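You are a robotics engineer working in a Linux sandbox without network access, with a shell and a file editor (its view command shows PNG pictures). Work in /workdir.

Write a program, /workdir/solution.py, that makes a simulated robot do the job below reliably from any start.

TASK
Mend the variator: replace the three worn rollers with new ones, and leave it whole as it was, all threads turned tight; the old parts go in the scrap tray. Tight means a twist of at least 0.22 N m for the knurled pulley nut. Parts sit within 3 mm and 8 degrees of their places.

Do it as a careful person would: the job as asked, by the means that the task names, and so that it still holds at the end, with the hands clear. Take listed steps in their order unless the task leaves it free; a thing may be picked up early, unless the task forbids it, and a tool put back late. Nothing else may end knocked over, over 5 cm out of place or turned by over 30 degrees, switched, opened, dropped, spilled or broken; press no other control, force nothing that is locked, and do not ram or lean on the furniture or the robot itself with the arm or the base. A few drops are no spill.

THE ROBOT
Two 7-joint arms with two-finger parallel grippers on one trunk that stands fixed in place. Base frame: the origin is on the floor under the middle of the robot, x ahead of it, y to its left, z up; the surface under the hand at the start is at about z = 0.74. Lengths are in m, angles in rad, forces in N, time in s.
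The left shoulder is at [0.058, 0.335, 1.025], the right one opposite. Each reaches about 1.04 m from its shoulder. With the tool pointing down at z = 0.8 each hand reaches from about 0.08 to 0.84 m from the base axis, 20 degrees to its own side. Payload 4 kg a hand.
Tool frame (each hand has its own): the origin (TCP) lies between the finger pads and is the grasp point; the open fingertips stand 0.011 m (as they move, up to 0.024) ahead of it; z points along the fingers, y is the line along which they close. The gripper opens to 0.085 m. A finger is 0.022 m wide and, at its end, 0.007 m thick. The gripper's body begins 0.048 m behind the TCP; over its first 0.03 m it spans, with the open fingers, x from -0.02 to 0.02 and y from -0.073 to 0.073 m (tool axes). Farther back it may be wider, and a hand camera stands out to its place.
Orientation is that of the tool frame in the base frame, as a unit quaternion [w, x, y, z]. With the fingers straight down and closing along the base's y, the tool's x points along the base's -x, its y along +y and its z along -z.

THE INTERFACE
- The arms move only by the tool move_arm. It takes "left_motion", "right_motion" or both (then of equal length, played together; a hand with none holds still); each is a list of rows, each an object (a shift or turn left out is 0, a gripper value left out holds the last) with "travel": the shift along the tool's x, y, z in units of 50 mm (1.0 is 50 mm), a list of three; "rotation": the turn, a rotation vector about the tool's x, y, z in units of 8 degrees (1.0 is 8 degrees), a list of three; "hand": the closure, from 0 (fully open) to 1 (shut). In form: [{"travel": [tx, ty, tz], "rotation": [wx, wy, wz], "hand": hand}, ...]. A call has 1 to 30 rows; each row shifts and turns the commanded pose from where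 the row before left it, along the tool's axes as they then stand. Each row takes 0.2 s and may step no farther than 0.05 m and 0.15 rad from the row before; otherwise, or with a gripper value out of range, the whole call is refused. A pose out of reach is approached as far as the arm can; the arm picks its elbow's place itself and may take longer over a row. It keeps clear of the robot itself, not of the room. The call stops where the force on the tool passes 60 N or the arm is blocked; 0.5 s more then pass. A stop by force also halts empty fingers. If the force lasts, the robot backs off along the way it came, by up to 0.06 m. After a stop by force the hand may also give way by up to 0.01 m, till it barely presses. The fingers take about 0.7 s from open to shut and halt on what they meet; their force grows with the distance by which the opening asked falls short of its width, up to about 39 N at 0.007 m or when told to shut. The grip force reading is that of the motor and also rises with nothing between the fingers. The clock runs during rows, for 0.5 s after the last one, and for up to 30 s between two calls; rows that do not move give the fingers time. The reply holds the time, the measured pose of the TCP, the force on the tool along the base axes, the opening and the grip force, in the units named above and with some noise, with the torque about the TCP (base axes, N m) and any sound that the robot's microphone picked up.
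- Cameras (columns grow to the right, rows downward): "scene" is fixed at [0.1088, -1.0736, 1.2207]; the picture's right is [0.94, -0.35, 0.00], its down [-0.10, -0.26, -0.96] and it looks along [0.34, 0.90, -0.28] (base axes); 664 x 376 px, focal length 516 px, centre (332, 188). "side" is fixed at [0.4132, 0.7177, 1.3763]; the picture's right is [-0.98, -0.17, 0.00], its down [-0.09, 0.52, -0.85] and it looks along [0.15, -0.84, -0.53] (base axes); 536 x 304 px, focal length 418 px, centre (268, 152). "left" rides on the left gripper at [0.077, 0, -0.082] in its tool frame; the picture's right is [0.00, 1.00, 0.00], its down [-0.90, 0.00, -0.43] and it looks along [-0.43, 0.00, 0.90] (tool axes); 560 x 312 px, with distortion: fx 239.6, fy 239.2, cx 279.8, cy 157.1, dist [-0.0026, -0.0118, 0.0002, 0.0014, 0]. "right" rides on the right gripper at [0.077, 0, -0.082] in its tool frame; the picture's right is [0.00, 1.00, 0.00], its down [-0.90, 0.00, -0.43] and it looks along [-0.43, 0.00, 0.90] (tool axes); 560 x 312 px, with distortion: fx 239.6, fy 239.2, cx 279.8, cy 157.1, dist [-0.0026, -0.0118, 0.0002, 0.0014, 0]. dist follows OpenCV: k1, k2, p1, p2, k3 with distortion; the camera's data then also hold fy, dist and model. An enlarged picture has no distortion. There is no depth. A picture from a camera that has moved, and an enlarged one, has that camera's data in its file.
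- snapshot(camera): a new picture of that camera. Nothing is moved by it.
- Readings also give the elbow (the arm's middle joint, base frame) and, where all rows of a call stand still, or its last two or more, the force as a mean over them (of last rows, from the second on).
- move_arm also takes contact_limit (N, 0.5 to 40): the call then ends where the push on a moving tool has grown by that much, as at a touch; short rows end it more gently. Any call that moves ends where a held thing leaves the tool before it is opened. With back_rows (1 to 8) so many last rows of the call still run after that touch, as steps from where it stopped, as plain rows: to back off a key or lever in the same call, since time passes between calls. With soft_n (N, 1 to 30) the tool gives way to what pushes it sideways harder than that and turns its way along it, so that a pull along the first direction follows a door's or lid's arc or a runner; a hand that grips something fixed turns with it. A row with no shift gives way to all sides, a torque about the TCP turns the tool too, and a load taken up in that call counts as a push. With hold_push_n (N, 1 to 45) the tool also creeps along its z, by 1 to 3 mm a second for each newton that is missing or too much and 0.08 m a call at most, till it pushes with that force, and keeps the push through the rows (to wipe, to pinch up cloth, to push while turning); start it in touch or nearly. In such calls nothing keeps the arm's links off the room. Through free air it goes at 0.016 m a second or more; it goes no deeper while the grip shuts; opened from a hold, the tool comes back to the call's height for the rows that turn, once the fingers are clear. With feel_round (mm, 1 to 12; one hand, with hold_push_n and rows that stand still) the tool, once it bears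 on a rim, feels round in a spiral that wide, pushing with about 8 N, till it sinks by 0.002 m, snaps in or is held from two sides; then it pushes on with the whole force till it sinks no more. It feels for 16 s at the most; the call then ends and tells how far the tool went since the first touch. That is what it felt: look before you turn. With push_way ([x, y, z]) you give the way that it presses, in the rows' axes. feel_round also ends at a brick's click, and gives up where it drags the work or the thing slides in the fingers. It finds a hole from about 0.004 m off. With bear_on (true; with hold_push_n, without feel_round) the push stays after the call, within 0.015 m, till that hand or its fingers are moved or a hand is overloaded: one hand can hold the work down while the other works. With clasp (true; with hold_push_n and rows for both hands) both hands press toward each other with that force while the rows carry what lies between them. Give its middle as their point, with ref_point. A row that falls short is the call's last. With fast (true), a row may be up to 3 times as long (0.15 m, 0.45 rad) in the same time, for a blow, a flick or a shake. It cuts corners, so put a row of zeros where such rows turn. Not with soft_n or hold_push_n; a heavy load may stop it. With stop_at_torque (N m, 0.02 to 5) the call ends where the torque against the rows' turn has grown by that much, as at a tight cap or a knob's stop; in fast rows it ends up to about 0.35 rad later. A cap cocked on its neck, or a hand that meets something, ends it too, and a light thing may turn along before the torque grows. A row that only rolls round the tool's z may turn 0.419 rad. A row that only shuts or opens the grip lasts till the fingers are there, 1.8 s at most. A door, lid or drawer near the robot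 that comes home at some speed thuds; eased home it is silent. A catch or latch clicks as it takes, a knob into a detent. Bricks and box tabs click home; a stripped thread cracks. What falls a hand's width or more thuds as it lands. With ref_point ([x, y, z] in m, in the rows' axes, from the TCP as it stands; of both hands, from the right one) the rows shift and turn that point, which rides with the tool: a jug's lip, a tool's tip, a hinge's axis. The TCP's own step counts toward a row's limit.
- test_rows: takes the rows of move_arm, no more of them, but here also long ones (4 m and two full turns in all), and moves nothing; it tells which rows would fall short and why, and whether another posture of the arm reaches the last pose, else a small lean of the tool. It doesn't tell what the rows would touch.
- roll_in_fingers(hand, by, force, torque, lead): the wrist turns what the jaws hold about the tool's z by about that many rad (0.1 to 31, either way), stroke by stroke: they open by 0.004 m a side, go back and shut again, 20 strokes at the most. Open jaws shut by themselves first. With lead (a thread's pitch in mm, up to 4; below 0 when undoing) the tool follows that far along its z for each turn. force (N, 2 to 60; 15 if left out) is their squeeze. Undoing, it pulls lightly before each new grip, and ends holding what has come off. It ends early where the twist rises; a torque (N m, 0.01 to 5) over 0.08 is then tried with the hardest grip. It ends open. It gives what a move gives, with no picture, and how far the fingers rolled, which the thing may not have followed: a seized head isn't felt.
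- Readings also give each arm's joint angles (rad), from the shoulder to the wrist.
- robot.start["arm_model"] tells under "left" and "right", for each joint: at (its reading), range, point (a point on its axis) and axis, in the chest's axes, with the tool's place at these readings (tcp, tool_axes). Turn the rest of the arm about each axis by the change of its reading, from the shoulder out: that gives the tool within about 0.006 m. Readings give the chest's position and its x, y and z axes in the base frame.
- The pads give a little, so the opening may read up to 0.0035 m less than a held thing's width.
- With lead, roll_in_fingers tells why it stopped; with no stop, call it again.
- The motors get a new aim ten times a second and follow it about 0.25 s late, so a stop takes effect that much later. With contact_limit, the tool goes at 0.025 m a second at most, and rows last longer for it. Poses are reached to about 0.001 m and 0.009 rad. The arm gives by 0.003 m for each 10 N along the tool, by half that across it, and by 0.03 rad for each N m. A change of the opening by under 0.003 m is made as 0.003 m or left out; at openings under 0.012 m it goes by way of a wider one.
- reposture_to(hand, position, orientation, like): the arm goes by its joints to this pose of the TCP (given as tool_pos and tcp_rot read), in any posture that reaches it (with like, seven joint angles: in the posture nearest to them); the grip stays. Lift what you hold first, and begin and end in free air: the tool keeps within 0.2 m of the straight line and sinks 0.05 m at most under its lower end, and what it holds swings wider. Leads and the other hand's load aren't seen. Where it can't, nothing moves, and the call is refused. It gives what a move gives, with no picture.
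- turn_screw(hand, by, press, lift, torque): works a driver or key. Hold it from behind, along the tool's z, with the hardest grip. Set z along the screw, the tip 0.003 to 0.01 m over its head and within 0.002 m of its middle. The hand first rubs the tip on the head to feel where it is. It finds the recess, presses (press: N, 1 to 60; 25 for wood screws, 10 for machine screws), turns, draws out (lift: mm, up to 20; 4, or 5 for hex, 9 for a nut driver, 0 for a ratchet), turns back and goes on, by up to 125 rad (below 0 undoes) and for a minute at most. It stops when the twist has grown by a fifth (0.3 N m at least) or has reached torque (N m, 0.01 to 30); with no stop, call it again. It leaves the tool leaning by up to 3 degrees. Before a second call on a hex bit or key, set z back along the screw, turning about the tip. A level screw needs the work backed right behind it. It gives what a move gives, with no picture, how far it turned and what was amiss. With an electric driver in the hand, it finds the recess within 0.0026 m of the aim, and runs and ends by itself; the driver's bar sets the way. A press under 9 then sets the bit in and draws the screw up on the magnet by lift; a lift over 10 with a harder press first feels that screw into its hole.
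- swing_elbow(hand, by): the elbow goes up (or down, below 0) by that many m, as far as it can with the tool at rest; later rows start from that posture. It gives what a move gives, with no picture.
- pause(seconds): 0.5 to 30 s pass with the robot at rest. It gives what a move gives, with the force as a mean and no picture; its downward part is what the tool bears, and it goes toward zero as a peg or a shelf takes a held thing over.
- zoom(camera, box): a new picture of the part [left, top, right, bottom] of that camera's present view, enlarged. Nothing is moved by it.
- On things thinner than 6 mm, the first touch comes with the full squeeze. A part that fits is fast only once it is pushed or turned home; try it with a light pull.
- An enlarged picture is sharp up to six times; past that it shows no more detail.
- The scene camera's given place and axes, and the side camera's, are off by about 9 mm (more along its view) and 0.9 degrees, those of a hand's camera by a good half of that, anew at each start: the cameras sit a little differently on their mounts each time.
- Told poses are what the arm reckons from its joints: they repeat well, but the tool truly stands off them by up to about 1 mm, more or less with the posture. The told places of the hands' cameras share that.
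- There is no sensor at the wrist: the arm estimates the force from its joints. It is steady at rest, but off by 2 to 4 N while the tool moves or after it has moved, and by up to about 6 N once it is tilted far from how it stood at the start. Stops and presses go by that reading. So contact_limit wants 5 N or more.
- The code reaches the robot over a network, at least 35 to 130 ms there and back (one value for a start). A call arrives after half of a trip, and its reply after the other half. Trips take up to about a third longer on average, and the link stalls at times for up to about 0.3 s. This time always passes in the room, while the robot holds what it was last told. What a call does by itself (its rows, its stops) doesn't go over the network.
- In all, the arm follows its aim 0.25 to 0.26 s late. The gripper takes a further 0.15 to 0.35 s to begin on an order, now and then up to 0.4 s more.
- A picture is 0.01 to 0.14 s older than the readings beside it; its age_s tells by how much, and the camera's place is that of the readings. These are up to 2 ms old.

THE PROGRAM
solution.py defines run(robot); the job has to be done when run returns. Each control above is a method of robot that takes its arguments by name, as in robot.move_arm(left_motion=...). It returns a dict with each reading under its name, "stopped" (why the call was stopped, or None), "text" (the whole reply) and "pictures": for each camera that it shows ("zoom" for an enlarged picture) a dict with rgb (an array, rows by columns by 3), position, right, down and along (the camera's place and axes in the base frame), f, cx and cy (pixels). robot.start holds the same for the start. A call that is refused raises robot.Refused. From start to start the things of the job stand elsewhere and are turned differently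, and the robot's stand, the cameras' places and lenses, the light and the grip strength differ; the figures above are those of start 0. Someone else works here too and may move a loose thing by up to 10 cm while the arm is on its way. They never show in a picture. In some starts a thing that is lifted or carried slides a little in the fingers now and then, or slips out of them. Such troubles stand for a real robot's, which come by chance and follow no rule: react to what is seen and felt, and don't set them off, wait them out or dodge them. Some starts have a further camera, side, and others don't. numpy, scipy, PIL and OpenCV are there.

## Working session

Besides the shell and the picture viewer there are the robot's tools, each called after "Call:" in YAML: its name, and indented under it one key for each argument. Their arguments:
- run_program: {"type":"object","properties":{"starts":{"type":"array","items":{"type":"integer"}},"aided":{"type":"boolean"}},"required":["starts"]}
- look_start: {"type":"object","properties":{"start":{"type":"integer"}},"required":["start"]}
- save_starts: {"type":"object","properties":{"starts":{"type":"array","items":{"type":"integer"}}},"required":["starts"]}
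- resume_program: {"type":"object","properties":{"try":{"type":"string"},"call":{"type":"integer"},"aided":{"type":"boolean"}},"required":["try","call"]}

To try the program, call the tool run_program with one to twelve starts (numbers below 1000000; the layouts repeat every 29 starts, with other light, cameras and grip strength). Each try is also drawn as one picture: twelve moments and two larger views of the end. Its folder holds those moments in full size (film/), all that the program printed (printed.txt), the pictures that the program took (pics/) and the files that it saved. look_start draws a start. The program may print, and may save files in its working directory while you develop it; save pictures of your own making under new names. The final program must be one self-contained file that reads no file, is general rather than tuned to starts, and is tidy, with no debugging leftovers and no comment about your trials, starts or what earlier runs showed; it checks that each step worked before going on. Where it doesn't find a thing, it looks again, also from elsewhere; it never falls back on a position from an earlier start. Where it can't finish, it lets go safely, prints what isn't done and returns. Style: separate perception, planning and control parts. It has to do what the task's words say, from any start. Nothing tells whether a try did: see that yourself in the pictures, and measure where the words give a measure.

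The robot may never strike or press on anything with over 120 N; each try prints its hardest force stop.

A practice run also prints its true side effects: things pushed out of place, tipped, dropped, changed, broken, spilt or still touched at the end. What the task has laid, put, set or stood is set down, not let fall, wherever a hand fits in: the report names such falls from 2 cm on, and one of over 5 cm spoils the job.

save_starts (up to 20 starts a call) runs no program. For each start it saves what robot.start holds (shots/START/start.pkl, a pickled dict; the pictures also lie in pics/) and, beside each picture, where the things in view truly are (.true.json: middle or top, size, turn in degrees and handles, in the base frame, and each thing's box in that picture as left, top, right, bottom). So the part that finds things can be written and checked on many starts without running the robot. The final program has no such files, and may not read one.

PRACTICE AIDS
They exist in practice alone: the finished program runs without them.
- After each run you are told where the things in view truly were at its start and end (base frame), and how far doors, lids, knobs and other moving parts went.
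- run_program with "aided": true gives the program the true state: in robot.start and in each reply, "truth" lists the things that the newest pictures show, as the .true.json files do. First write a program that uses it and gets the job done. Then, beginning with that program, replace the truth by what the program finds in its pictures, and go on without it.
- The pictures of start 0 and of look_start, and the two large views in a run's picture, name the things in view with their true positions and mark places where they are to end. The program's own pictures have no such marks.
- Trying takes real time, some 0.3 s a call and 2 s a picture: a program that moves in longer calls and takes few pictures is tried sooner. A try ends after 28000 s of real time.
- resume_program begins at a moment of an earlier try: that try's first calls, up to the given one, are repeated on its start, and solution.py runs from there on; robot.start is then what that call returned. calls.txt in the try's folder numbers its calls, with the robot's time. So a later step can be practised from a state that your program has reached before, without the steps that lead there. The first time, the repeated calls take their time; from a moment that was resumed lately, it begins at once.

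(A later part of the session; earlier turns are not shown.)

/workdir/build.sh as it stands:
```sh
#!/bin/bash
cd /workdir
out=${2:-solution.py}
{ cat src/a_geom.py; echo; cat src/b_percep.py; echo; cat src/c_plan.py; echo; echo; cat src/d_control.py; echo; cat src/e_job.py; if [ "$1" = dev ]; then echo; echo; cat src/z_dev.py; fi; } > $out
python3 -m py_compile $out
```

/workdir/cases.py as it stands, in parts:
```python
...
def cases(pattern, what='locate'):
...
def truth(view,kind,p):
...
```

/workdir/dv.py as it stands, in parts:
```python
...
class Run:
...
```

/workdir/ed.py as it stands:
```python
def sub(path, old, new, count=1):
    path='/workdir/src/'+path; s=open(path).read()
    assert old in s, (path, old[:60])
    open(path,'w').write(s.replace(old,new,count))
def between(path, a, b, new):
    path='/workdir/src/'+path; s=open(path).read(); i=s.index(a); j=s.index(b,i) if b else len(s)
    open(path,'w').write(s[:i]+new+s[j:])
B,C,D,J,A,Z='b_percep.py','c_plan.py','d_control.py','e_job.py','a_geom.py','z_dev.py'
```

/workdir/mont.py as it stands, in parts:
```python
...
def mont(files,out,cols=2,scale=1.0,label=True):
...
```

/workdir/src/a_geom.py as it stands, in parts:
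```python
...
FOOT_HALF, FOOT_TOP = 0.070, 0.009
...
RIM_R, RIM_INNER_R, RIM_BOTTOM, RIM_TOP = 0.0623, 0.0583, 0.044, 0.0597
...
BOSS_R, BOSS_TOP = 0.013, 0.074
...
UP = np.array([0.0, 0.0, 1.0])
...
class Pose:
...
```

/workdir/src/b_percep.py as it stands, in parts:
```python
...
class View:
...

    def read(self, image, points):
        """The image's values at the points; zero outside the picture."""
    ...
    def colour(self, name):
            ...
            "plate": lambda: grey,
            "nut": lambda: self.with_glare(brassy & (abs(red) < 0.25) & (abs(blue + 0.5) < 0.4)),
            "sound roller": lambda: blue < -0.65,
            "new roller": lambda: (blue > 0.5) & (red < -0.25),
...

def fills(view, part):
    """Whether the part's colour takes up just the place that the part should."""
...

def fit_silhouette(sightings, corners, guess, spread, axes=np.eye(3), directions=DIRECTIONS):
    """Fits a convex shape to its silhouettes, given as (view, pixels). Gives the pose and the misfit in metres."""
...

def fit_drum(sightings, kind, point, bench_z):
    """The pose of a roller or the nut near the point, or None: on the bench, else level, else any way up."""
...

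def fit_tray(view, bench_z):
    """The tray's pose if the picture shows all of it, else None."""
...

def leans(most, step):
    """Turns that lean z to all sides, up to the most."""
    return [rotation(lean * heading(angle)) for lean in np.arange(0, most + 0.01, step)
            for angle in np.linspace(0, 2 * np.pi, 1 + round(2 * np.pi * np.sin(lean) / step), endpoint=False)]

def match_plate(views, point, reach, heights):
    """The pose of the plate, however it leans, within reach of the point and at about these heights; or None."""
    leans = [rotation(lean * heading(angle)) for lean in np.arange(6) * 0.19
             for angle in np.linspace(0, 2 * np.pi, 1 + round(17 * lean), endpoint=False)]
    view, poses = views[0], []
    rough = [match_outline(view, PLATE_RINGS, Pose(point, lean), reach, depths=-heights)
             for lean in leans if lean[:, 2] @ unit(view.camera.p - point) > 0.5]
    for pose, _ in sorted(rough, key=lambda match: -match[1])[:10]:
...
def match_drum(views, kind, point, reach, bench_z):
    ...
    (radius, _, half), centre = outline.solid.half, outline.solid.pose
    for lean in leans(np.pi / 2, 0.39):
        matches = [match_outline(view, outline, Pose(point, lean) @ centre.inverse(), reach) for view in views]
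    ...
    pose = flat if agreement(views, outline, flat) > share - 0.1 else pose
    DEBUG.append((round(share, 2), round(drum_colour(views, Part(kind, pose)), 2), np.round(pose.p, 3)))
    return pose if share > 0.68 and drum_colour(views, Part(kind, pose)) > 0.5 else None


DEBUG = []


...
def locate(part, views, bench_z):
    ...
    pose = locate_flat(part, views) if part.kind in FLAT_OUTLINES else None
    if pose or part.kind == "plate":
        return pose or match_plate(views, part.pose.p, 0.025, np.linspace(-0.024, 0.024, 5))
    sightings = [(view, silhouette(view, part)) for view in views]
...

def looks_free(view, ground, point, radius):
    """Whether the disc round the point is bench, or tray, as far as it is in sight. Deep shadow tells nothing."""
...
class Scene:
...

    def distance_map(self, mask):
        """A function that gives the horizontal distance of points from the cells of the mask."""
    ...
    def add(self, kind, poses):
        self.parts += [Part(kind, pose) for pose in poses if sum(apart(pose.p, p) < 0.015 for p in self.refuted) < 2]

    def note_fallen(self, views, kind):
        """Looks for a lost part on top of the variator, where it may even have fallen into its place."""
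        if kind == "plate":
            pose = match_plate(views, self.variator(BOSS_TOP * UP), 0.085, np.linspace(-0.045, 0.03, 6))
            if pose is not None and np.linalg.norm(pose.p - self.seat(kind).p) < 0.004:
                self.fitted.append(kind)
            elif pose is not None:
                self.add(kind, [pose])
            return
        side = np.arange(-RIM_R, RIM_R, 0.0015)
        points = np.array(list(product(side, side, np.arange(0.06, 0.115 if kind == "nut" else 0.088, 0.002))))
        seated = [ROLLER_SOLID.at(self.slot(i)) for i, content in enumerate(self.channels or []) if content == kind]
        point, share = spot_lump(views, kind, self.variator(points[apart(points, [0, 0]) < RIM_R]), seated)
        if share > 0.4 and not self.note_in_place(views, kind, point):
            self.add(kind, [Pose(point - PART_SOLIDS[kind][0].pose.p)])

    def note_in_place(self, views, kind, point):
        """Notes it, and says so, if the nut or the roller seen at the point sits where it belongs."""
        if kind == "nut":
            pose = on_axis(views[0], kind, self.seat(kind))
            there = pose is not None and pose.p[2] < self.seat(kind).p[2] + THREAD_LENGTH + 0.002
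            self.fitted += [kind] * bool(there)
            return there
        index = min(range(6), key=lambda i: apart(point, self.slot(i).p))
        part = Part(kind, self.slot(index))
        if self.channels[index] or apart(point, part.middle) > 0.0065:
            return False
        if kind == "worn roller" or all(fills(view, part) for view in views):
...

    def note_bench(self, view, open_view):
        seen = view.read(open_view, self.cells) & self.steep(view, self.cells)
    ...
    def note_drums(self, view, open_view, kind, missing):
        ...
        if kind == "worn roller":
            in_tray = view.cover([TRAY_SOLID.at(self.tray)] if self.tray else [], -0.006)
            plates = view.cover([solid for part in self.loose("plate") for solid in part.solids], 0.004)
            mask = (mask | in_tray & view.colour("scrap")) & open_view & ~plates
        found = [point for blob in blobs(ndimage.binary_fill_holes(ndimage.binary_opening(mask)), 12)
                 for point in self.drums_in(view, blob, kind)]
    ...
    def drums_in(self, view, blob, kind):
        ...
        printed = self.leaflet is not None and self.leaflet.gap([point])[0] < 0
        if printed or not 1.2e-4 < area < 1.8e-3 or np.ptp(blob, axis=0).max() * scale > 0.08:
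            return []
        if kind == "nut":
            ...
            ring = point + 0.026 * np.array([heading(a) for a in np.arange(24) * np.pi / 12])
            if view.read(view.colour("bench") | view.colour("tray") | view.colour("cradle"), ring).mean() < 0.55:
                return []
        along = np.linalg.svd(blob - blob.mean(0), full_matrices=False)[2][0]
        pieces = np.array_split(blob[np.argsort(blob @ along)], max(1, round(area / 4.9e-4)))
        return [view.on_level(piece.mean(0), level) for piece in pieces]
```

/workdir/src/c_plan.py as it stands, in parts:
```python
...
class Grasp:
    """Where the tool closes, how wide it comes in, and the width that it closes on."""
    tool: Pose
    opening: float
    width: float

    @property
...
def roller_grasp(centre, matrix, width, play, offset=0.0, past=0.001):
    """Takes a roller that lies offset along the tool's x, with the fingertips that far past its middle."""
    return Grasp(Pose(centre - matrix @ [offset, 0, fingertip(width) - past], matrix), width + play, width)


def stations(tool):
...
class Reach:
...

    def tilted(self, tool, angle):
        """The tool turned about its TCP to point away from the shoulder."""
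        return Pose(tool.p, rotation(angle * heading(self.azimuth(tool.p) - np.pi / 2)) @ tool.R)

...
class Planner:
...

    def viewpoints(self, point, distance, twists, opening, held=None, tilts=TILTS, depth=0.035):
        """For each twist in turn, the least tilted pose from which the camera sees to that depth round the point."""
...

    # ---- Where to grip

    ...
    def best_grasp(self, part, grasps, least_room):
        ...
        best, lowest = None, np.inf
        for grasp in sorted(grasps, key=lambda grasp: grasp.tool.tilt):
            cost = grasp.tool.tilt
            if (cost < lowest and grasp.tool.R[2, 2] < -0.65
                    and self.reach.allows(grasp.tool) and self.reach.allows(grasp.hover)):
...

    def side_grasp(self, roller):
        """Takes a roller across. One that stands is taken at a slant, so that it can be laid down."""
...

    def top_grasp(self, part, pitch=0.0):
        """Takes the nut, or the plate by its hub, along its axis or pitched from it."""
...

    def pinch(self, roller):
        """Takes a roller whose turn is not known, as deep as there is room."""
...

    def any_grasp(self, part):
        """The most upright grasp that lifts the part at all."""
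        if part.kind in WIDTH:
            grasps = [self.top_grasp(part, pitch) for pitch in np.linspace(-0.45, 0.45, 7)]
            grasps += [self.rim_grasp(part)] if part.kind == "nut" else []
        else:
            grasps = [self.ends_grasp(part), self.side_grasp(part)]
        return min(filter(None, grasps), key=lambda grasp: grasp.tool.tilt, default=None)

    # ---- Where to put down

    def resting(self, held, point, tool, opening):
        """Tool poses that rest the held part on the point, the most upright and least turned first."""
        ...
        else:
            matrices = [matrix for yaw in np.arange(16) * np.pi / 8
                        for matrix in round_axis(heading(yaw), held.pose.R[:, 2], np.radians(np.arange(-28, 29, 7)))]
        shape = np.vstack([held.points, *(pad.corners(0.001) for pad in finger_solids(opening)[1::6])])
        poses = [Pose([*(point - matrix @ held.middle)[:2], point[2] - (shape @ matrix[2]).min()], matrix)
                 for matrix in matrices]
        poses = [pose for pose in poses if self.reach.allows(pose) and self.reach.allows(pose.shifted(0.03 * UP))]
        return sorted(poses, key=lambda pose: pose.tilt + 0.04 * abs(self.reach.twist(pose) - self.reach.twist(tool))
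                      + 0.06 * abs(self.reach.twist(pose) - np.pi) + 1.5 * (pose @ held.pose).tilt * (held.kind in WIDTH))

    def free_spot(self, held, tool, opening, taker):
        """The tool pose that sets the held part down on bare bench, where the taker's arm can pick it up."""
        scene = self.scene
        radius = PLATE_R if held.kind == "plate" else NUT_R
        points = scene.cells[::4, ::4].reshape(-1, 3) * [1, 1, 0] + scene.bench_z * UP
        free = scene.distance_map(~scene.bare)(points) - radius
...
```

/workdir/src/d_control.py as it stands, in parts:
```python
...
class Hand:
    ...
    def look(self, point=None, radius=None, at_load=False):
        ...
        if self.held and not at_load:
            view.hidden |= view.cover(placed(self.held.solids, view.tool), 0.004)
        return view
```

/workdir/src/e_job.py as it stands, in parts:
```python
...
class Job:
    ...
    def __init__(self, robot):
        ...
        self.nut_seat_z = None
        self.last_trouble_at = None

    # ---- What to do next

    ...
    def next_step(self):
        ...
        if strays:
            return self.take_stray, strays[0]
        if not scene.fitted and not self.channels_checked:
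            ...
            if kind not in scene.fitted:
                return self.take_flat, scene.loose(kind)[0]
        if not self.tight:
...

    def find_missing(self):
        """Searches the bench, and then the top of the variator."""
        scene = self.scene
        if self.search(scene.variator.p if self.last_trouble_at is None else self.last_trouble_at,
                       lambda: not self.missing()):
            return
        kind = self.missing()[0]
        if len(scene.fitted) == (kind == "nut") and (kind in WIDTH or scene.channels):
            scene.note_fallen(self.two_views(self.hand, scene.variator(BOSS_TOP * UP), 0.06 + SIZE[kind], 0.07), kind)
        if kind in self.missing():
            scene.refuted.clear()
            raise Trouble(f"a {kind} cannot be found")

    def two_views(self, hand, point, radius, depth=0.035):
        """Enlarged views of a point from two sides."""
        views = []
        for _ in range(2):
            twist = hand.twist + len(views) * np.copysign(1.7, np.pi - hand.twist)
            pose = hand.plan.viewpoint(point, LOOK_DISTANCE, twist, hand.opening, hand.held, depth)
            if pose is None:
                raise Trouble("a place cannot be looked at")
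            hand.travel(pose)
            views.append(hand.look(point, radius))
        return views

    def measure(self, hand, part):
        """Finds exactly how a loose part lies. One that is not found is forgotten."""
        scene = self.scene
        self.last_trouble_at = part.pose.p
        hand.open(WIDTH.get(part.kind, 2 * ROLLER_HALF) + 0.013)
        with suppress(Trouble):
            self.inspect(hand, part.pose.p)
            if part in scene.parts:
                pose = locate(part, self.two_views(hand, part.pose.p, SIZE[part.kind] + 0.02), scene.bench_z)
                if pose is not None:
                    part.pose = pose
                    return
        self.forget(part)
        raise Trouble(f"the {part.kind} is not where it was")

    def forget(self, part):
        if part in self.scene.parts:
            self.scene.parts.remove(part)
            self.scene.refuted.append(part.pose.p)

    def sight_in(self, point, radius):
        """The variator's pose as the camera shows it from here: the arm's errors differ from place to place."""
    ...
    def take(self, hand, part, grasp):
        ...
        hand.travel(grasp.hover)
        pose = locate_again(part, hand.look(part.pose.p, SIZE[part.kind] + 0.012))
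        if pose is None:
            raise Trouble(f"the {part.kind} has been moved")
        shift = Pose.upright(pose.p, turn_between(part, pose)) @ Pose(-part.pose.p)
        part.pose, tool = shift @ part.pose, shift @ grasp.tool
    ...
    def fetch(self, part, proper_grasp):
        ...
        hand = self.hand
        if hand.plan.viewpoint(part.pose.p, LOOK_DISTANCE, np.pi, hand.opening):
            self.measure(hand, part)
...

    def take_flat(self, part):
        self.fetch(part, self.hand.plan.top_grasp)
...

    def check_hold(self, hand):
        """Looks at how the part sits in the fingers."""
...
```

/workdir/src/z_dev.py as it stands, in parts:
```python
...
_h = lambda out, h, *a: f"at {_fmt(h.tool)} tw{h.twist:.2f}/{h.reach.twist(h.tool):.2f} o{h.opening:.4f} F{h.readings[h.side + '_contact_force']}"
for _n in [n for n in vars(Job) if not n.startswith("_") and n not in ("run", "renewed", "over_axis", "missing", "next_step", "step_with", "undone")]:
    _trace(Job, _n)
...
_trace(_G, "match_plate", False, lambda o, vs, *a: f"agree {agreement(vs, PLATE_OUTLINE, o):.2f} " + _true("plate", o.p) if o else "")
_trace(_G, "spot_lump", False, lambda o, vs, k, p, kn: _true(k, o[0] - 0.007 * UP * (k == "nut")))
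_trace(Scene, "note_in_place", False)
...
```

View /workdir/m.png

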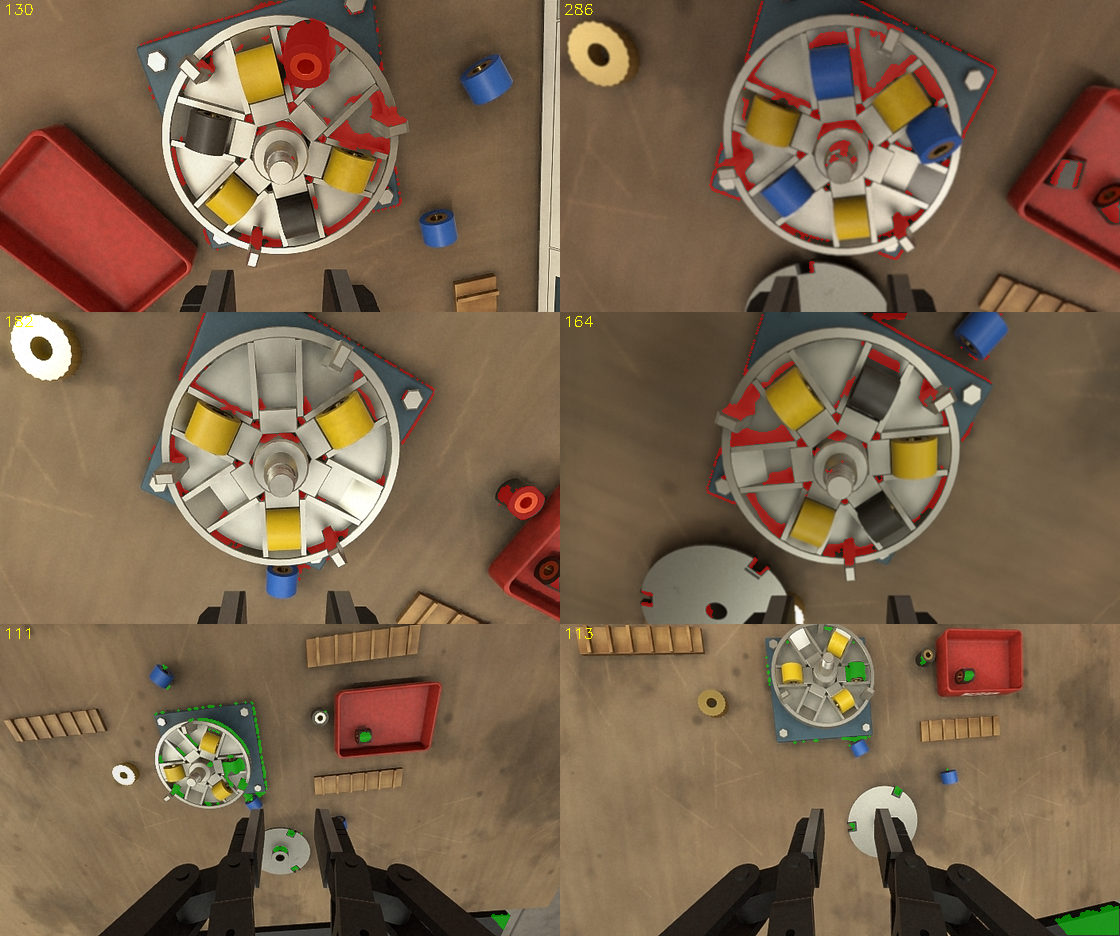

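```bash
cd /workdir && cat > e_.py <<'EOF'
from ed import *
# ---- perception
between(B, 'def fills(', 'def fit_silhouette(', '')
between(B, 'def fit_drum(', 'def fit_tray(', '')
sub(B, '''    DEBUG.append((round(share, 2), round(drum_colour(views, Part(kind, pose)), 2), np.round(pose.p, 3)))
    return pose if share > 0.68 and drum_colour(views, Part(kind, pose)) > 0.5 else None


DEBUG = []
''', '''    pose = pose @ centre @ Pose(R=FINGERS_DOWN if pose.R[2, 2] < 0 else None) @ centre.inverse()
    return pose if share > 0.6 and drum_colour(views, Part(kind, pose)) > 0.45 else None
''')
sub(B, '''    leans = [rotation(lean * heading(angle)) for lean in np.arange(6) * 0.19
             for angle in np.linspace(0, 2 * np.pi, 1 + round(17 * lean), endpoint=False)]
''', '')
sub(B, "for lean in leans if lean", "for lean in leans(0.95, 0.19, 0.37) if lean")
sub(B, '''def leans(most, step):
    """Turns that lean z to all sides, up to the most."""''', '''def leans(most, step, spacing):
    """Turns that lean z to all sides, in rings that far apart and with that spacing round each ring."""''')
sub(B, "np.sin(lean) / step)", "np.sin(lean) / spacing)")
sub(B, "leans(np.pi / 2, 0.39)", "leans(np.pi / 2, 0.39, 0.39)")
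between(B, '    if pose or part.kind == "plate":\n        return pose or', 'def looks_free(', '''    if part.kind == "plate":
        return pose or match_plate(views, part.pose.p, 0.025, np.linspace(-0.024, 0.024, 5))
    return pose or match_drum(views, part.kind, part.middle, 0.018, bench_z)


def locate_again(part, view):
    """The pose of a part that should not have moved, or None if it has."""
    flat = part.kind == "plate" or part.kind == "nut" and part.pose.tilt < 0.01
    outline = (FLAT_OUTLINES if flat else DRUM_OUTLINES)[part.kind]
    start, _ = match_outline(view, outline, part.pose, 0.0025)
    start = Pose(view.on_level(view.project(start.p), part.pose.p[2]), start.R)
    turn = 0.03 * (part.kind == "plate" or part.pose.tilt > 0.5)
    pose = fit_outline([view], outline, part.pose, [0.002, 0.002, 0, 0, 0, turn], start)
    return pose if agreement([view], outline, pose) > 0.5 else None


''')
sub(B, '''    def distance_map(self, mask):''', '''    def screens(self, part):
        """The solids that rise over a part and so can hide it."""
        return [solid for solid in self.solids(part)
                if solid is not self.leaflet and solid.corners()[:, 2].max() > part.middle[2] + 0.006]

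    def distance_map(self, mask):''')
sub(B, '''        self.parts += [Part(kind, pose) for pose in poses if sum(apart(pose.p, p) < 0.015 for p in self.refuted) < 2]
''', '''        self.parts += [Part(kind, pose) for pose in poses
                       if pose.p[0] > 0.2 and not any(apart(pose.p, point) < 0.012 for point in self.refuted)]
''')
between(B, '    def note_fallen(', '    def note_bench(', '''    def note_fallen(self, views, kind):
        """Looks for a lost part on top of the variator, where it may even have fallen into its place."""
        if kind == "plate":
            pose = match_plate(views, self.variator(BOSS_TOP * UP), 0.085, np.linspace(-0.045, 0.03, 6))
        else:
            side = np.arange(-RIM_R, RIM_R, 0.0015)
            points = np.array(list(product(side, side, np.arange(0.06, 0.115 if kind == "nut" else 0.088, 0.002))))
            for view in views:
                view.hide([ROLLER_SOLID.at(self.slot(i)) for i, held in enumerate(self.channels or []) if held == kind])
            pose = spot_drum(views, kind, self.variator(points[apart(points, [0, 0]) < RIM_R]), self.bench_z)
        if pose is not None and not self.note_in_place(Part(kind, pose)):
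            self.parts.append(Part(kind, pose))

    def note_in_place(self, part):
        """Notes it, and says so, if the part sits where it belongs."""
        if part.kind in FLAT_OUTLINES:
            offset = self.seat(part.kind).local(part.pose.p)
            there = apart(offset, [0, 0]) < 0.003 and offset[2] < 0.002 + THREAD_LENGTH * (part.kind == "nut")
            self.fitted += [part.kind] * bool(there)
            return there
        index = min(range(6), key=lambda i: apart(part.middle, self.slot(i).p))
        offset = self.slot(index).inverse() @ part.pose
        there = np.linalg.norm(offset.p) < 0.004 and offset.tilt < 0.2
        self.channels[index] = part.kind if there else self.channels[index]
        return there

''')
sub(B, '''    def read(self, image, points):''', '''    def hide(self, solids, margin=0.001):
        self.hidden |= self.cover(solids, margin)

    def read(self, image, points):''')
sub(D, "view.hidden |= view.cover(placed(self.held.solids, view.tool), 0.004)", "view.hide(placed(self.held.solids, view.tool), 0.004)")
between(B, '            in_tray = view.cover([TRAY_SOLID', '        found = [point for blob', '''            tray = [TRAY_SOLID.at(self.tray)] if self.tray else []
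            others = [solid for part in self.parts if part.kind != kind for solid in part.solids]
            cores = (view.colour("nut") | view.glare) & ~view.cover(tray)
            mask = mask | cores | view.cover(tray, -0.006) & view.colour("scrap")
            mask = ndimage.binary_closing(mask & ~view.hidden & ~view.cover(others, 0.003) & ~view.cover(
                [solid for solid in self.variator_solids() if solid.pose.p[2] > self.bench_z + FOOT_TOP / 2 + 0.001],
                0.002))
''')
sub(B, '''view.read(view.colour("bench") | view.colour("tray") | view.colour("cradle"), ring).mean() < 0.55''',
 '''sum(view.read(view.colour(name), ring).mean() for name in ("bench", "tray", "cradle", "foot")) < 0.5''')
# ---- planning
sub(C, '''    """Where the tool closes, how wide it comes in, and the width that it closes on."""
    tool: Pose
    opening: float
    width: float
''', '''    """Where the tool closes, how wide it comes in, the width that it closes on, and what speaks against it."""
    tool: Pose
    opening: float
    width: float
    cost: float = 0.0
''')
sub(C, '''    """Takes a roller that lies offset along the tool's x, with the fingertips that far past its middle."""
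    return Grasp(Pose(centre - matrix @ [offset, 0, fingertip(width) - past], matrix), width + play, width)
''', '''    """Takes a roller that lies offset along the tool's x, with the fingertips that far past its middle."""
    tool = Pose(centre - matrix @ [offset, 0, fingertip(width) - past], matrix)
    return Grasp(tool, width + play, width, 80 * (0.004 - past))
''')
sub(C, '''        for grasp in sorted(grasps, key=lambda grasp: grasp.tool.tilt):
            cost = grasp.tool.tilt
''', '''        for grasp in sorted(grasps, key=lambda grasp: grasp.tool.tilt + grasp.cost):
            cost = grasp.tool.tilt + grasp.cost
''')
between(C, '    def side_grasp(', '    def top_grasp(', '''    def side_grasp(self, part, slants):
        """Takes a roller or the nut by its round side. With no slant, the fingers come in square to its axis."""
        width = 2 * part.solids[0].half[0]
        grasps = [roller_grasp(part.middle, matrix, width, play, past=past)
                  for sign, slant in product((1, -1), np.radians(slants))
                  for matrix in round_axis(sign * part.pose.R[:, 2], rotation([0, -slant, 0])[:, 0],
                                           np.radians(np.arange(0, 360, 10))) if matrix[2, 2] < 0
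                  for play, past in product(PLAYS, (0.004, 0.001, -0.002)) if past > -0.0035 * abs(np.sin(slant))]
        return self.best_grasp(part, grasps, 0.001)

''')
between(C, '    def pinch(', '    # ---- Where to put down', '''    def any_grasp(self, part):
        """An upright grasp that lifts the part at all; if there is one, such that it can be laid down properly."""
        if part.kind in WIDTH:
            grasps = [self.top_grasp(part, pitch) for pitch in np.linspace(-0.45, 0.45, 7)]
            grasps += [self.side_grasp(part, (-40, 40))] if part.kind == "nut" and part.pose.tilt > 0.7 else []
        else:
            grasps = [self.ends_grasp(part), self.side_grasp(part, range(-45, 46, 15))]
            if part.kind == "worn roller" or not any(grasps):
                grasps.append(self.side_grasp(part, (-90, -75, -60, 60, 75)))
        return min(filter(None, grasps), key=lambda grasp: grasp.tool.tilt, default=None)

''')
between(C, '            matrices = [matrix for yaw in np.arange(16)', '    def free_spot(', '''            matrices = [matrix for yaw in np.arange(16) * np.pi / 8
                        for matrix in round_axis(heading(yaw), held.pose.R[:, 2], np.radians(np.arange(-28, 29, 7)))]
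            if abs(held.pose.R[2, 2]) > 0.2:
                matrices += [self.reach.tilted(Pose(point, attitude(yaw)), tilt).R
                             for yaw, tilt in product(np.arange(12) * np.pi / 6, TILTS[:5:2])]
        shape = np.vstack([held.points, *(pad.corners(0.001) for pad in finger_solids(opening)[1::6])])
        poses = [Pose([*(point - matrix @ held.middle)[:2], point[2] - (shape @ matrix[2]).min()], matrix)
                 for matrix in matrices if matrix[2, 2] < -0.6]
        poses = [pose for pose in poses if self.reach.allows(pose) and self.reach.allows(pose.shifted(0.03 * UP))]
        weight = {"nut": 1.5, "plate": 1.5, "new roller": -1.5, "worn roller": -0.3}[held.kind]
        return sorted(poses, key=lambda pose: pose.tilt + 0.04 * abs(self.reach.twist(pose) - self.reach.twist(tool))
                      + 0.06 * abs(self.reach.twist(pose) - np.pi) + weight * (pose @ held.pose).tilt)

''')
sub(C, '''    def tilted(self, tool, angle):
        """The tool turned about its TCP to point away from the shoulder."""
        return Pose(tool.p, rotation(angle * heading(self.azimuth(tool.p) - np.pi / 2)) @ tool.R)''',
'''    def tilted(self, tool, angle, aside=0.0):
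        """The tool turned about its TCP to point away from the shoulder, or that far aside from there."""
        return Pose(tool.p, rotation(angle * heading(self.azimuth(tool.p) + aside - np.pi / 2)) @ tool.R)''')
between(C, '    def viewpoints(', '    # ---- Where to grip', '''    def viewpoints(self, point, distance, twists, opening, held=None, tilts=TILTS, depth=0.035, aside=0.0):
        """For each twist in turn, the least tilted pose from which the camera sees to that depth round the point."""
        for twist in twists:
            for tilt in tilts:
                matrix = self.reach.tilted(Pose(point, attitude(self.reach.facing(point, twist))), tilt, aside).R
                tool = Pose(point - matrix @ (self.eye.mount.p + distance * SIGHT), matrix)
                ray = point + np.outer(np.linspace(depth, distance, 20), -matrix @ SIGHT)
                if (self.reach.allows(tool) and self.room([tool], opening, held, over_bench=0.025) > 0.02
                        and self.gap(ray) > 0.012):
                    yield tool
                    break

    def viewpoint(self, point, distance, twist, opening, held=None, depth=0.035, unlike=None):
        """The pose that sees the point with the twist nearest to the given one, and unlike another pose; or None."""
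        twists = sorted(np.linspace(1, 2 * np.pi - 1, 11), key=lambda t: abs(t - twist))
        return next((pose for aside in (0, 0.8, -0.8, 1.6, -1.6)
                     for pose in self.viewpoints(point, distance, twists, opening, held, TILTS, depth, aside)
                     if unlike is None or np.linalg.norm((pose.R - unlike.R) @ SIGHT) > 0.25), None)

''')
# ---- job
between(J, '    def find_missing(', '    def forget(', '''    def find_missing(self):
        """Looks on top of the variator if the missing part can have fallen there, and else searches the bench."""
        scene, kind = self.scene, self.missing()[0]
        if len(scene.fitted) == (kind == "nut") and (kind in WIDTH or scene.channels):
            scene.note_fallen(self.two_views(self.hand, scene.variator(BOSS_TOP * UP), 0.06 + SIZE[kind], 0.07), kind)
        near = scene.variator.p if self.last_trouble_at is None else self.last_trouble_at
        if kind in self.missing() and not self.search(near, lambda: kind not in self.missing()):
            scene.refuted.clear()
            raise Trouble(f"a {kind} cannot be found")

    def two_views(self, hand, point, radius, depth=0.035):
        """Enlarged views of a point from two sides, or from one if there is no other."""
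        views, pose = [], None
        for turn in (0, 1.7):
            twist = hand.twist + np.copysign(turn, np.pi - hand.twist)
            pose = hand.plan.viewpoint(point, LOOK_DISTANCE, twist, hand.opening, hand.held, depth, pose)
            if pose is not None:
                hand.travel(pose)
                views.append(hand.look(point, radius))
        if not views:
            raise Trouble("a place cannot be looked at")
        return views

    def measure(self, hand, part):
        """Finds exactly how a loose part lies. One that is not found is forgotten."""
        scene = self.scene
        self.last_trouble_at = part.pose.p
        hand.open(WIDTH.get(part.kind, 2 * ROLLER_HALF) + 0.013)
        with suppress(Trouble):
            self.inspect(hand, part.middle)
            if part in scene.parts:
                views = self.two_views(hand, part.middle, SIZE[part.kind] + 0.02)
                for view in views:
                    view.hide(scene.screens(part))
                pose = locate(part, views, scene.bench_z)
                if pose is not None:
                    part.pose = pose
                    return
                scene.refuted.append(part.pose.p)
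        self.forget(part)
        raise Trouble(f"the {part.kind} is not where it was")

''')
between(J, '    def forget(', '    def sight_in(', '''    def forget(self, part):
        self.scene.parts = [other for other in self.scene.parts if other is not part]

''')
sub(J, '''        pose = locate_again(part, hand.look(part.pose.p, SIZE[part.kind] + 0.012))
        if pose is None:
            raise Trouble(f"the {part.kind} has been moved")
''', '''        view = hand.look(part.middle, SIZE[part.kind] + 0.012)
        view.hide(self.scene.screens(part))
        pose = locate_again(part, view)
        if pose is None and (self.unseen_at is None or apart(self.unseen_at, part.middle) > 0.002):
            self.unseen_at = part.middle
            raise Trouble(f"the {part.kind} has been moved")
        pose = pose or part.pose
''')
sub(J, '''        self.last_trouble_at = None
''', '''        self.last_trouble_at = None
        self.unseen_at = None           # where a measured part did not show from over it; it may be hidden from there
''')
sub(J, '''        self.scene.parts.remove(part)
        hand.slide(''', '''        self.channels_checked &= not self.scene.perched(part)
        self.forget(part)
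        hand.slide(''')
sub(J, '''            self.forget(part)
            raise Trouble(f"the {part.kind} cannot be gripped")''', '''            self.forget(part)
            self.scene.refuted.append(part.pose.p)
            raise Trouble(f"the {part.kind} cannot be gripped")''')
between(J, '    def take_flat(', '    def check_hold(', '''    def take_loose(self, part):
        """Picks up the nut or the plate, or a roller that has come to lie where it must not stay."""
        self.fetch(part, self.hand.plan.top_grasp if part.kind in WIDTH else lambda _: None)

''')
sub(J, "self.take_stray, strays", "self.take_loose, strays")
sub(J, "self.take_flat, scene", "self.take_loose, scene")
sub(J, "if hand.plan.viewpoint(part.pose.p, LOOK", "if hand.plan.viewpoint(part.middle, LOOK")
sub(Z, '''_trace(_G, "spot_lump", False, lambda o, vs, k, p, kn: _true(k, o[0] - 0.007 * UP * (k == "nut")))''', '''_trace(_G, "spot_drum", False, lambda o, vs, k, *a: _true(k, o.p) if o else "")''')
sub(Z, '"step_with", "undone"', '"step_with", "undone", "forget"')
EOF
python3 e_.py && ./build.sh dev && cat > v_.py <<'EOF'
from dv import *
from cases import *
import time
R={}
def run(d):
    if d not in R: R.clear(); R[d]=Run(d)
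    return R[d]
errs=[];yaws=[]
for pat in ('017*','022*'):
  last={}
  for d,ns,kind,p,yaw,z,l in cases(pat):
    if kind!='new roller': continue
    r=run(d); vs=[r.view(n) for n in ns]; s=Scene(); s.variator=r.variator; s.fitted=[]; s.bench_z=r.variator.p[2]
    part=Part(kind,Pose(p))
    for v in vs: v.hide(s.screens(part))
    pose=locate(part,vs,s.bench_z); t=truth(vs[0],kind,p)
    m=re.search(r'-> P\(([^|]*)\|y([-\d.]+)',l)
    if pose is None or not m: print(d,ns,'new',pose and pose.p,'old',m and m[1],t['centre']); continue
    old=np.array(m[1].split(','),float); e=(pose.p-old)*1000; dy=np.degrees(wrapped(bearing(pose.R[:,2])-np.radians(float(m[2])),np.pi)) if pose.tilt>.8 else 0
    errs.append([*e,dy])
    if abs(e).max()>0.6 or abs(dy)>2: print(d,ns,np.round(e,1),round(dy,1),np.round((pose.p-t['centre'])*1000,1),'tilt',pose.tilt)
print(len(errs),np.abs(errs).mean(0))
EOF
python3 v_.py
```

```text
017_start38 [162, 164] [ 0.2 -0.1  0.6] -0.6 [ 0.2 -0.3  1.3] tilt 1.5707963267948966
017_start51 [177, 179] [ 0.5  0.2 -2.2] 0 [-0.6 -0.1 -0.5] tilt 0.0
017_start54 [198, 200] [ 0.2  0.  -0.8] -0.0 [-0.1 -0.1 -0.2] tilt 1.5707963267948966
017_start57 [163, 165] [-0.1 -0.  -0.7] -0.2 [ 0.5  0.9 -0.8] tilt 1.5707963267948966
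017_start57 [183, 185] [ 0.4 -0.3 -1.7] -0.0 [ 1.8  0.4 -1.8] tilt 1.5442595580063612
017_start58 [187, 189] [0.4 0.7 0.2] -0.1 [-0.9  1.3  0. ] tilt 1.5707963267948966
022_start0 [211, 213] [ 0.  -0.  -0.8] 0.8 [-0.3  0.8 -0.8] tilt 1.5707963267948966
022_start0 [232, 234] [-0.  -0.   1.5] 0.3 [-0.4  0.5  1.5] tilt 1.5707963267948966
022_start0 [431, 433] [ 0.4 -0.1 -1.1] 0 [-0.5  0.2 -0.3] tilt 0.0
022_start0 [451, 453] [ 0.5  0.3 -2.3] 0 [-0.4  0.2  1.5] tilt 0.0
022_start0 [462, 464] [ 0.3 -0.2 -0.7] 0 [-0.7  0.3 -1.2] tilt 0.0
022_start0 [470, 472] [ 0.   0.2 -2. ] 0 [-0.5  0.3  0.9] tilt 0.0
022_start0 [489, 491] [-0.   0.3 -2.8] 0 [0.1 0.4 1.1] tilt 0.0
022_start0 [508, 510] [ 0.3  0.5 -2.3] 0 [-0.1  0.3  1.7] tilt 0.0
022_start0 [527, 529] [ 0.3  0.3 -2.1] 0 [-0.2  0.4  0.8] tilt 0.0
022_start0 [621, 623] [ 0.2  0.1 -1.3] 0 [-0.3  0.4  1.1] tilt 0.0
022_start0 [641, 643] [ 0.1  0.1 -1.2] 0 [-0.1  0.2  1.4] tilt 0.0
022_start0 [661, 663] [ 0.1 -0.  -1.1] 0 [-0.2  0.3  1.4] tilt 0.0
022_start1 [313, 315] [-0.   0.1 -0.6] -0.4 [-0.4 -0.2 -0.6] tilt 1.5707963267948966
022_start1 [334, 336] [-0.   0.1 -1.4] -0.4 [-0.4  0.1 -0.2] tilt 1.5707963267948966
022_start10 [212, 214] [0.1 0.3 1. ] 0.1 [-0.2  0.5  1.7] tilt 1.5707963267948966
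022_start10 [441, 443] [0.4 0.  1. ] -0.1 [-0.1  0.   0.7] tilt 1.5707963267948966
022_start14 [192, 194] [ 0.1  0.1 -0.8] -0.3 [-0.1 -0.1  0.2] tilt 1.5707963267948966
022_start17 [145, 147] [ 0.2 -0.1  0.6] -0.4 [-0.2 -0.7  2. ] tilt 1.5707963267948966
022_start17 [187, 189] [ 0.   0.1 -0.6] -0.1 [-0.6 -0.1  0.8] tilt 1.5707963267948966
022_start2 [191, 193] [ 0.1 -0.1  0.7] 0.5 [-0.3 -0.6 -0.9] tilt 1.5707963267948966
022_start2 [213, 215] [ 0.1 -0.1  0.6] 0.3 [-0.1 -0.5 -1. ] tilt 1.5707963267948966
022_start2 [224, 226] [ 0.1 -0.2  1.1] 0.2 [-0.3 -0.7 -0.5] tilt 1.5707963267948966
022_start9 [157, 159] [ 0.3 -0.1  0.9] 0.3 [ 0.2 -0.2  0.9] tilt 1.5707963267948966
022_start9 [178, 180] [ 0.2 -0.1  0.7] -0.6 [0.3 0.3 1.7] tilt 1.5707963267948966
022_start9 [256, 258] [ 0.  -0.  -2.6] 0 [0.3 0.2 1.1] tilt 0.0
101 [0.157  0.0989 0.5523 0.144 ]
```

```bash
cd /workdir && cat > e_.py <<'EOF'
from ed import *
between(B, '    middle, share = pose(centre.p), agreement(views, outline, pose)', 'def drum_colour(', '''    middle, standing = pose(centre.p), pose.tilt < 0.8
    if agreement(views, outline, pose) < 0.6 or drum_colour(views, Part(kind, pose)) < 0.45:
        return None
    level = (Pose([*middle[:2], bench_z + half]) if standing
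             else lying([*middle[:2], bench_z + radius], bearing(pose.R[:, 2])))
    if abs(level.p[2] - middle[2]) < 0.0035 and abs(level.tilt - pose.tilt) < 0.15:
        return fit_outline(views, outline, level @ centre.inverse(), [0.003, 0.003, 0, 0, 0, 0.1 * (not standing)])
    return pose @ centre @ Pose(R=FINGERS_DOWN if pose.R[2, 2] < 0 else None) @ centre.inverse()


''')
EOF
python3 e_.py; cat > v_.py <<'EOF'
from dv import *
from cases import *
import time
R={}
def run(d):
    if d not in R: R.clear(); R[d]=Run(d)
    return R[d]
errs=[];sh=[]
for pat in ('017*','022*'):
  for d,ns,kind,p,yaw,z,l in cases(pat,'locate_again'):
    if kind in('plate',) or kind=='nut' and abs(z[2])<.99: continue
    r=run(d); v=r.view(ns[0]); s=Scene(); s.variator=r.variator; s.fitted=[]; s.bench_z=r.variator.p[2]
    part=Part(kind,Pose(p) if abs(z[2])>.9 else lying(p,bearing(z)))
    v.hide(s.screens(part))
    pose=locate_again(part,v); t=truth(v,kind,p)
    m=re.search(r'-> P\(([^|]*)\|y([-\d.]+)',l)
    if pose is None or not m: print(d,ns,kind,'new',pose and np.round((Part(kind,pose).middle-t['centre'])*1000,1),'old',m and m[1],'moved',np.round((part.middle-t['centre'])*1000)); continue
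    old=np.array(m[1].split(','),float); e=(pose.p-old)*1000; dy=np.degrees(wrapped(bearing(pose.R[:,2])-np.radians(float(m[2])),np.pi)) if pose.tilt>.8 else 0
    errs.append([*e,dy])
    if abs(e).max()>0.6 or abs(dy)>2: print(d,ns,np.round(e,1),round(dy,1),np.round((pose.p-t['centre'])*1000,1),'tilt',pose.tilt)
print(len(errs),np.abs(errs).mean(0))
EOF
python3 v_.py
```

```text
017_start51 [182] [-0.8 -0.1  0. ] 0 [-4.3 -0.9  1.7] tilt 0.0
017_start56 [146] new roller new None old None moved [-57. -32.   0.]
022_start0 [456] new roller new [-0.6 -7.4  3.8] old None moved [-1. -0.  4.]
022_start0 [475] new roller new [-0.2 -4.4  2.9] old None moved [-1.  0.  3.]
022_start0 [494] new roller new [ 0.1 -6.9  3.9] old None moved [0. 0. 4.]
022_start0 [513] new roller new [-0.2 -5.4  4. ] old None moved [-0. -0.  4.]
022_start0 [532] new roller new [-0.3 -4.8  2.9] old None moved [-1.  0.  3.]
022_start0 [626] new roller new [-0.3 -3.7  2.4] old None moved [-1.  0.  2.]
022_start0 [646] new roller new [-0.3 -3.8  2.6] old None moved [-0.  0.  3.]
022_start0 [666] new roller new [-0.4 -3.9  2.5] old None moved [-0.  0.  2.]
022_start17 [192] new roller new None old None moved [-27.  59.   0.]
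022_start19 [202] worn roller new [0.9 0.6 2.3] old None moved [0. 0. 2.]
022_start19 [210] worn roller new [0.8 0.4 2.4] old None moved [-0.  0.  2.]
022_start19 [218] worn roller new [1.1 0.3 3.3] old None moved [0. 0. 3.]
022_start19 [226] worn roller new [1.1 0.5 2.5] old None moved [-0.  0.  2.]
022_start19 [234] worn roller new [0.6 0.2 1.5] old None moved [-0.  0.  1.]
022_start19 [242] worn roller new [0.8 0.4 2.3] old None moved [ 0. -0.  2.]
022_start19 [250] worn roller new [1.1 0.2 2.7] old None moved [ 0. -0.  3.]
022_start19 [258] worn roller new [0.7 0.4 2.3] old None moved [ 0. -0.  2.]
022_start2 [163] new roller new [-0.8 -0.4 -1.6] old None moved [-0. -1. -2.]
022_start2 [174] new roller new [-1.  -0.1 -1.6] old None moved [-0. -0. -2.]
022_start2 [185] new roller new [-0.8 -0.2 -1.6] old None moved [-1. -1. -2.]
022_start2 [196] new roller new [-0.8 -0.2 -1.6] old None moved [-0. -1. -2.]
022_start2 [207] new roller new [-0.9 -0.2 -1.6] old None moved [-1. -1. -2.]
022_start2 [218] new roller new [-0.9 -0.3 -1.6] old None moved [-0. -0. -2.]
022_start2 [229] new roller new [-0.8 -0.3 -1.6] old None moved [-0. -1. -2.]
022_start2 [240] new roller new [-1.  -0.2 -1.6] old None moved [-0. -0. -2.]
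022_start9 [151] new roller new None old None moved [ 8. 59.  0.]
022_start9 [262] new roller new None old None moved [0. 0. 4.]
89 [0.1109 0.1201 0.     0.1046]
```

```bash
cd /workdir && cat > e_.py <<'EOF'
from ed import *
sub(B, '''    start = Pose(view.on_level(view.project(start.p), part.pose.p[2]), start.R)
    turn = 0.03 * (part.kind == "plate" or part.pose.tilt > 0.5)
    pose = fit_outline([view], outline, part.pose, [0.002, 0.002, 0, 0, 0, turn], start)
''', '''    turn = 0.03 * (part.kind == "plate" or part.pose.tilt > 0.5)
    pose = fit_outline([view], outline, part.pose, [0.002, 0.002, 0, 0, 0, turn], start, view.tool.R)
''')
EOF
python3 e_.py; python3 v_.py | awk '{c[$1]++; if (c[$1]<=3) print}'
cat > w_.py <<'EOF'
from dv import *
import time
# wide views: worn detection
for d,ns in (('022_start1',range(110,144)),('022_start0',range(90,112)),('022_start27',range(128,162)),('022_start19',range(191,197))):
    r=Run(d); out=[]
    for n in ns:
        if n not in r.meta: continue
        v=r.view(n)
        if v.f>300: continue
        s=Scene(); s.variator=r.variator; s.fitted=[]; s.bench_z=r.variator.p[2]
        T=v.truth
        if 'scrap tray' in T: t=T['scrap tray'][0]; s.tray=Pose.upright([*t['centre'][:2],s.bench_z],np.radians(t['yaw']))
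        for name,kind,dz in (('blue roller','new roller',0),('knurled pulley nut','nut',.007),('ramp plate','plate',.0085)):
            s.parts+=[Part(kind,Pose(np.array(t['centre'])-dz*UP)) for t in T.get(name,[])]
        s.note_leaflet(v)
        s.note_drums(v,~v.hidden&~v.cover(s.variator_solids(),.002),'worn roller',True)
        tw=[np.array(t['centre']) for t in T.get('worn roller',[]) if t['centre'][2]<.78]
        out.append(f"{n}:"+','.join(('ok' if any(apart(p.middle,t)<.012 for t in tw) else 'GHOST%s'%np.round(p.middle[:2],2))+('T' if s.in_tray(p.middle) else '') for p in s.loose('worn roller'))+f'/{len(tw)}')
    print(d,' '.join(out))
EOF
python3 w_.py
```

```text
017_start51 [182] [ 1.3  0.2 -0.9] 0 [-2.2 -0.6  0.8] tilt 0.0
017_start56 [146] new roller new None old None moved [-57. -32.   0.]
022_start0 [456] new roller new [-0.3 -2.2  2. ] old None moved [-1. -0.  4.]
022_start0 [475] new roller new [-0.3 -1.4  1.5] old None moved [-1.  0.  3.]
022_start0 [494] new roller new [-0.2 -2.1  1.7] old None moved [0. 0. 4.]
022_start10 [400] [-0.2  1.1  0.4] 0 [-0.3 -0.3  0.6] tilt 0.0
022_start10 [424] [-0.3  1.   0.4] 0 [-0.1 -0.   0.6] tilt 0.0
022_start17 [192] new roller new None old None moved [-27.  59.   0.]
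022_start19 [202] worn roller new [0.9 0.6 2.3] old None moved [0. 0. 2.]
022_start19 [210] worn roller new [0.8 0.4 2.4] old None moved [-0.  0.  2.]
022_start19 [218] worn roller new [1.1 0.3 3.3] old None moved [0. 0. 3.]
022_start2 [163] new roller new [-0.8 -0.4 -1.6] old None moved [-0. -1. -2.]
022_start2 [174] new roller new [-1.  -0.1 -1.6] old None moved [-0. -0. -2.]
022_start2 [185] new roller new [-0.8 -0.2 -1.6] old None moved [-1. -1. -2.]
022_start9 [151] new roller new None old None moved [ 8. 59.  0.]
022_start9 [262] new roller new [0.4 2.6 1.3] old None moved [0. 0. 4.]
022_start9 [279] [ 0.1  0.1 -0.6] 0 [ 0.6  0.8 -0.1] tilt 0.0
89 [0.1206 0.1342 0.0393 0.1028]
022_start1 111:ok,GHOST[0.63 0.04],okT,GHOST[0.58 0.04]/2 113:okT/2 115:/2 117:/1 119:/1 121:okT,GHOST[0.54 0.12]/2 123:GHOST[0.68 0.11]/2 125:/1 131:okT,ok,GHOST[0.68 0.06]/2 133:ok,GHOST[0.61 0.04]/1 135:okT,GHOST[0.68 0.08]/2 137:/1 139:GHOST[ 0.78 -0.54],okT/2 141:/1 143:GHOST[ 0.6  -0.13]T,okT/2
022_start0 92:ok/1 94:GHOST[0.73 0.02],ok/1 96:/0 98:GHOST[0.61 0.13]/0 100:/0 102:/0 104:/0 106:ok/1 108:/0 110:/0
022_start27 130:ok/1 133:ok/1 139:ok/1 142:ok/1 148:ok/1 150:ok/1 152:/1 154:GHOST[0.58 0.15],ok/1 156:/0 158:/0 160:/1
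022_start19 194:okT,okT,ok,GHOST[0.66 0.14]/3 196:okT,ok,GHOST[0.73 0.2 ],GHOST[0.67 0.14]/2
```

```bash
cd /workdir && cat > e_.py <<'EOF'
from ed import *
sub(B, '''            "nut": lambda: self.with_glare(brassy & (abs(red) < 0.25) & (abs(blue + 0.5) < 0.4)),
''', '''            "core": lambda: (blue + 1.5 * red < -0.1) | self.glare | (light < -0.9),
            "nut": lambda: self.with_glare(brassy & (abs(red) < 0.25) & (abs(blue + 0.5) < 0.4)),
''')
between(B, '            tray = [TRAY_SOLID.at(self.tray)] if self.tray else []', '        found = [point for blob', '''            tray = [TRAY_SOLID.at(self.tray)] if self.tray else []
            others = self.variator_solids()[1:] + [s for part in self.parts if part.kind != kind for s in part.solids]
            mask = mask | view.colour("core") & ~view.cover(tray) | view.colour("scrap") & view.cover(tray, -0.006)
            mask = ndimage.binary_fill_holes(mask & ~view.cover(others, 0.003))
''')
sub(B, '''        along = np.linalg.svd(blob - blob.mean(0), full_matrices=False)[2][0]
''', '')
sub(B, '''        if printed or not 1.2e-4 < area < 1.8e-3 or np.ptp(blob, axis=0).max() * scale > 0.08:
''', '''        along, across = np.linalg.svd(blob - blob.mean(0), full_matrices=False)[2]
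        if printed or not 1.2e-4 < area < 1.8e-3 or np.ptp(blob @ along) * scale > 0.08 \\
                or np.std(blob @ across) * scale < 0.0026:
''')
EOF
python3 e_.py; python3 w_.py
```

```text
022_start1 111:ok,okT/2 113:ok,okT/2 115:/2 117:/1 119:/1 121:okT,ok/2 123:/2 125:/1 131:okT,ok/2 133:ok/1 135:okT,ok/2 137:/1 139:okT/2 141:/1 143:okT/2
022_start0 92:ok/1 94:ok/1 96:/0 98:/0 100:/0 102:/0 104:/0 106:ok/1 108:/0 110:/0
022_start27 130:/1 133:/1 139:ok/1 142:/1 148:/1 150:/1 152:/1 154:/1 156:/0 158:/0 160:/1
022_start19 194:okT,okT,ok/3 196:okT,ok/2
```

```bash
cd /workdir && sed -i 's/ | self.glare | (light < -0.9),/ | self.glare,/' src/b_percep.py; python3 w_.py; cat > v_.py <<'EOF'
from dv import *
r=Run('022_start27'); ims=[]
for n in (130,133,142,148):
    v=r.view(n); c=v.project(np.array([.669,.075,.752])).astype(int)
    im=v.rgb[...,::-1].copy(); m=im.copy(); m[v.colour('worn roller')]=(0,255,0); m[v.colour('core')]=(0,0,255)
    for x in (im,m): ims.append(cv2.resize(cv2.copyMakeBorder(x,40,40,40,40,0)[c[1]:c[1]+80,c[0]:c[0]+80],(240,240),interpolation=0))
mont(ims,'m.png',4)
EOF
python3 v_.py
```

```text
022_start1 111:ok,okT/2 113:ok,okT/2 115:/2 117:/1 119:/1 121:okT,ok/2 123:/2 125:/1 131:okT,ok/2 133:ok/1 135:okT,ok/2 137:/1 139:okT/2 141:/1 143:GHOST[ 0.54 -0.54],okT/2
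022_start0 92:ok/1 94:ok/1 96:/0 98:/0 100:/0 102:/0 104:/0 106:ok/1 108:/0 110:/0
022_start27 130:/1 133:/1 139:ok/1 142:/1 148:/1 150:/1 152:/1 154:/1 156:/0 158:/0 160:/1
022_start19 194:okT,okT,ok/3 196:okT,ok/2
```

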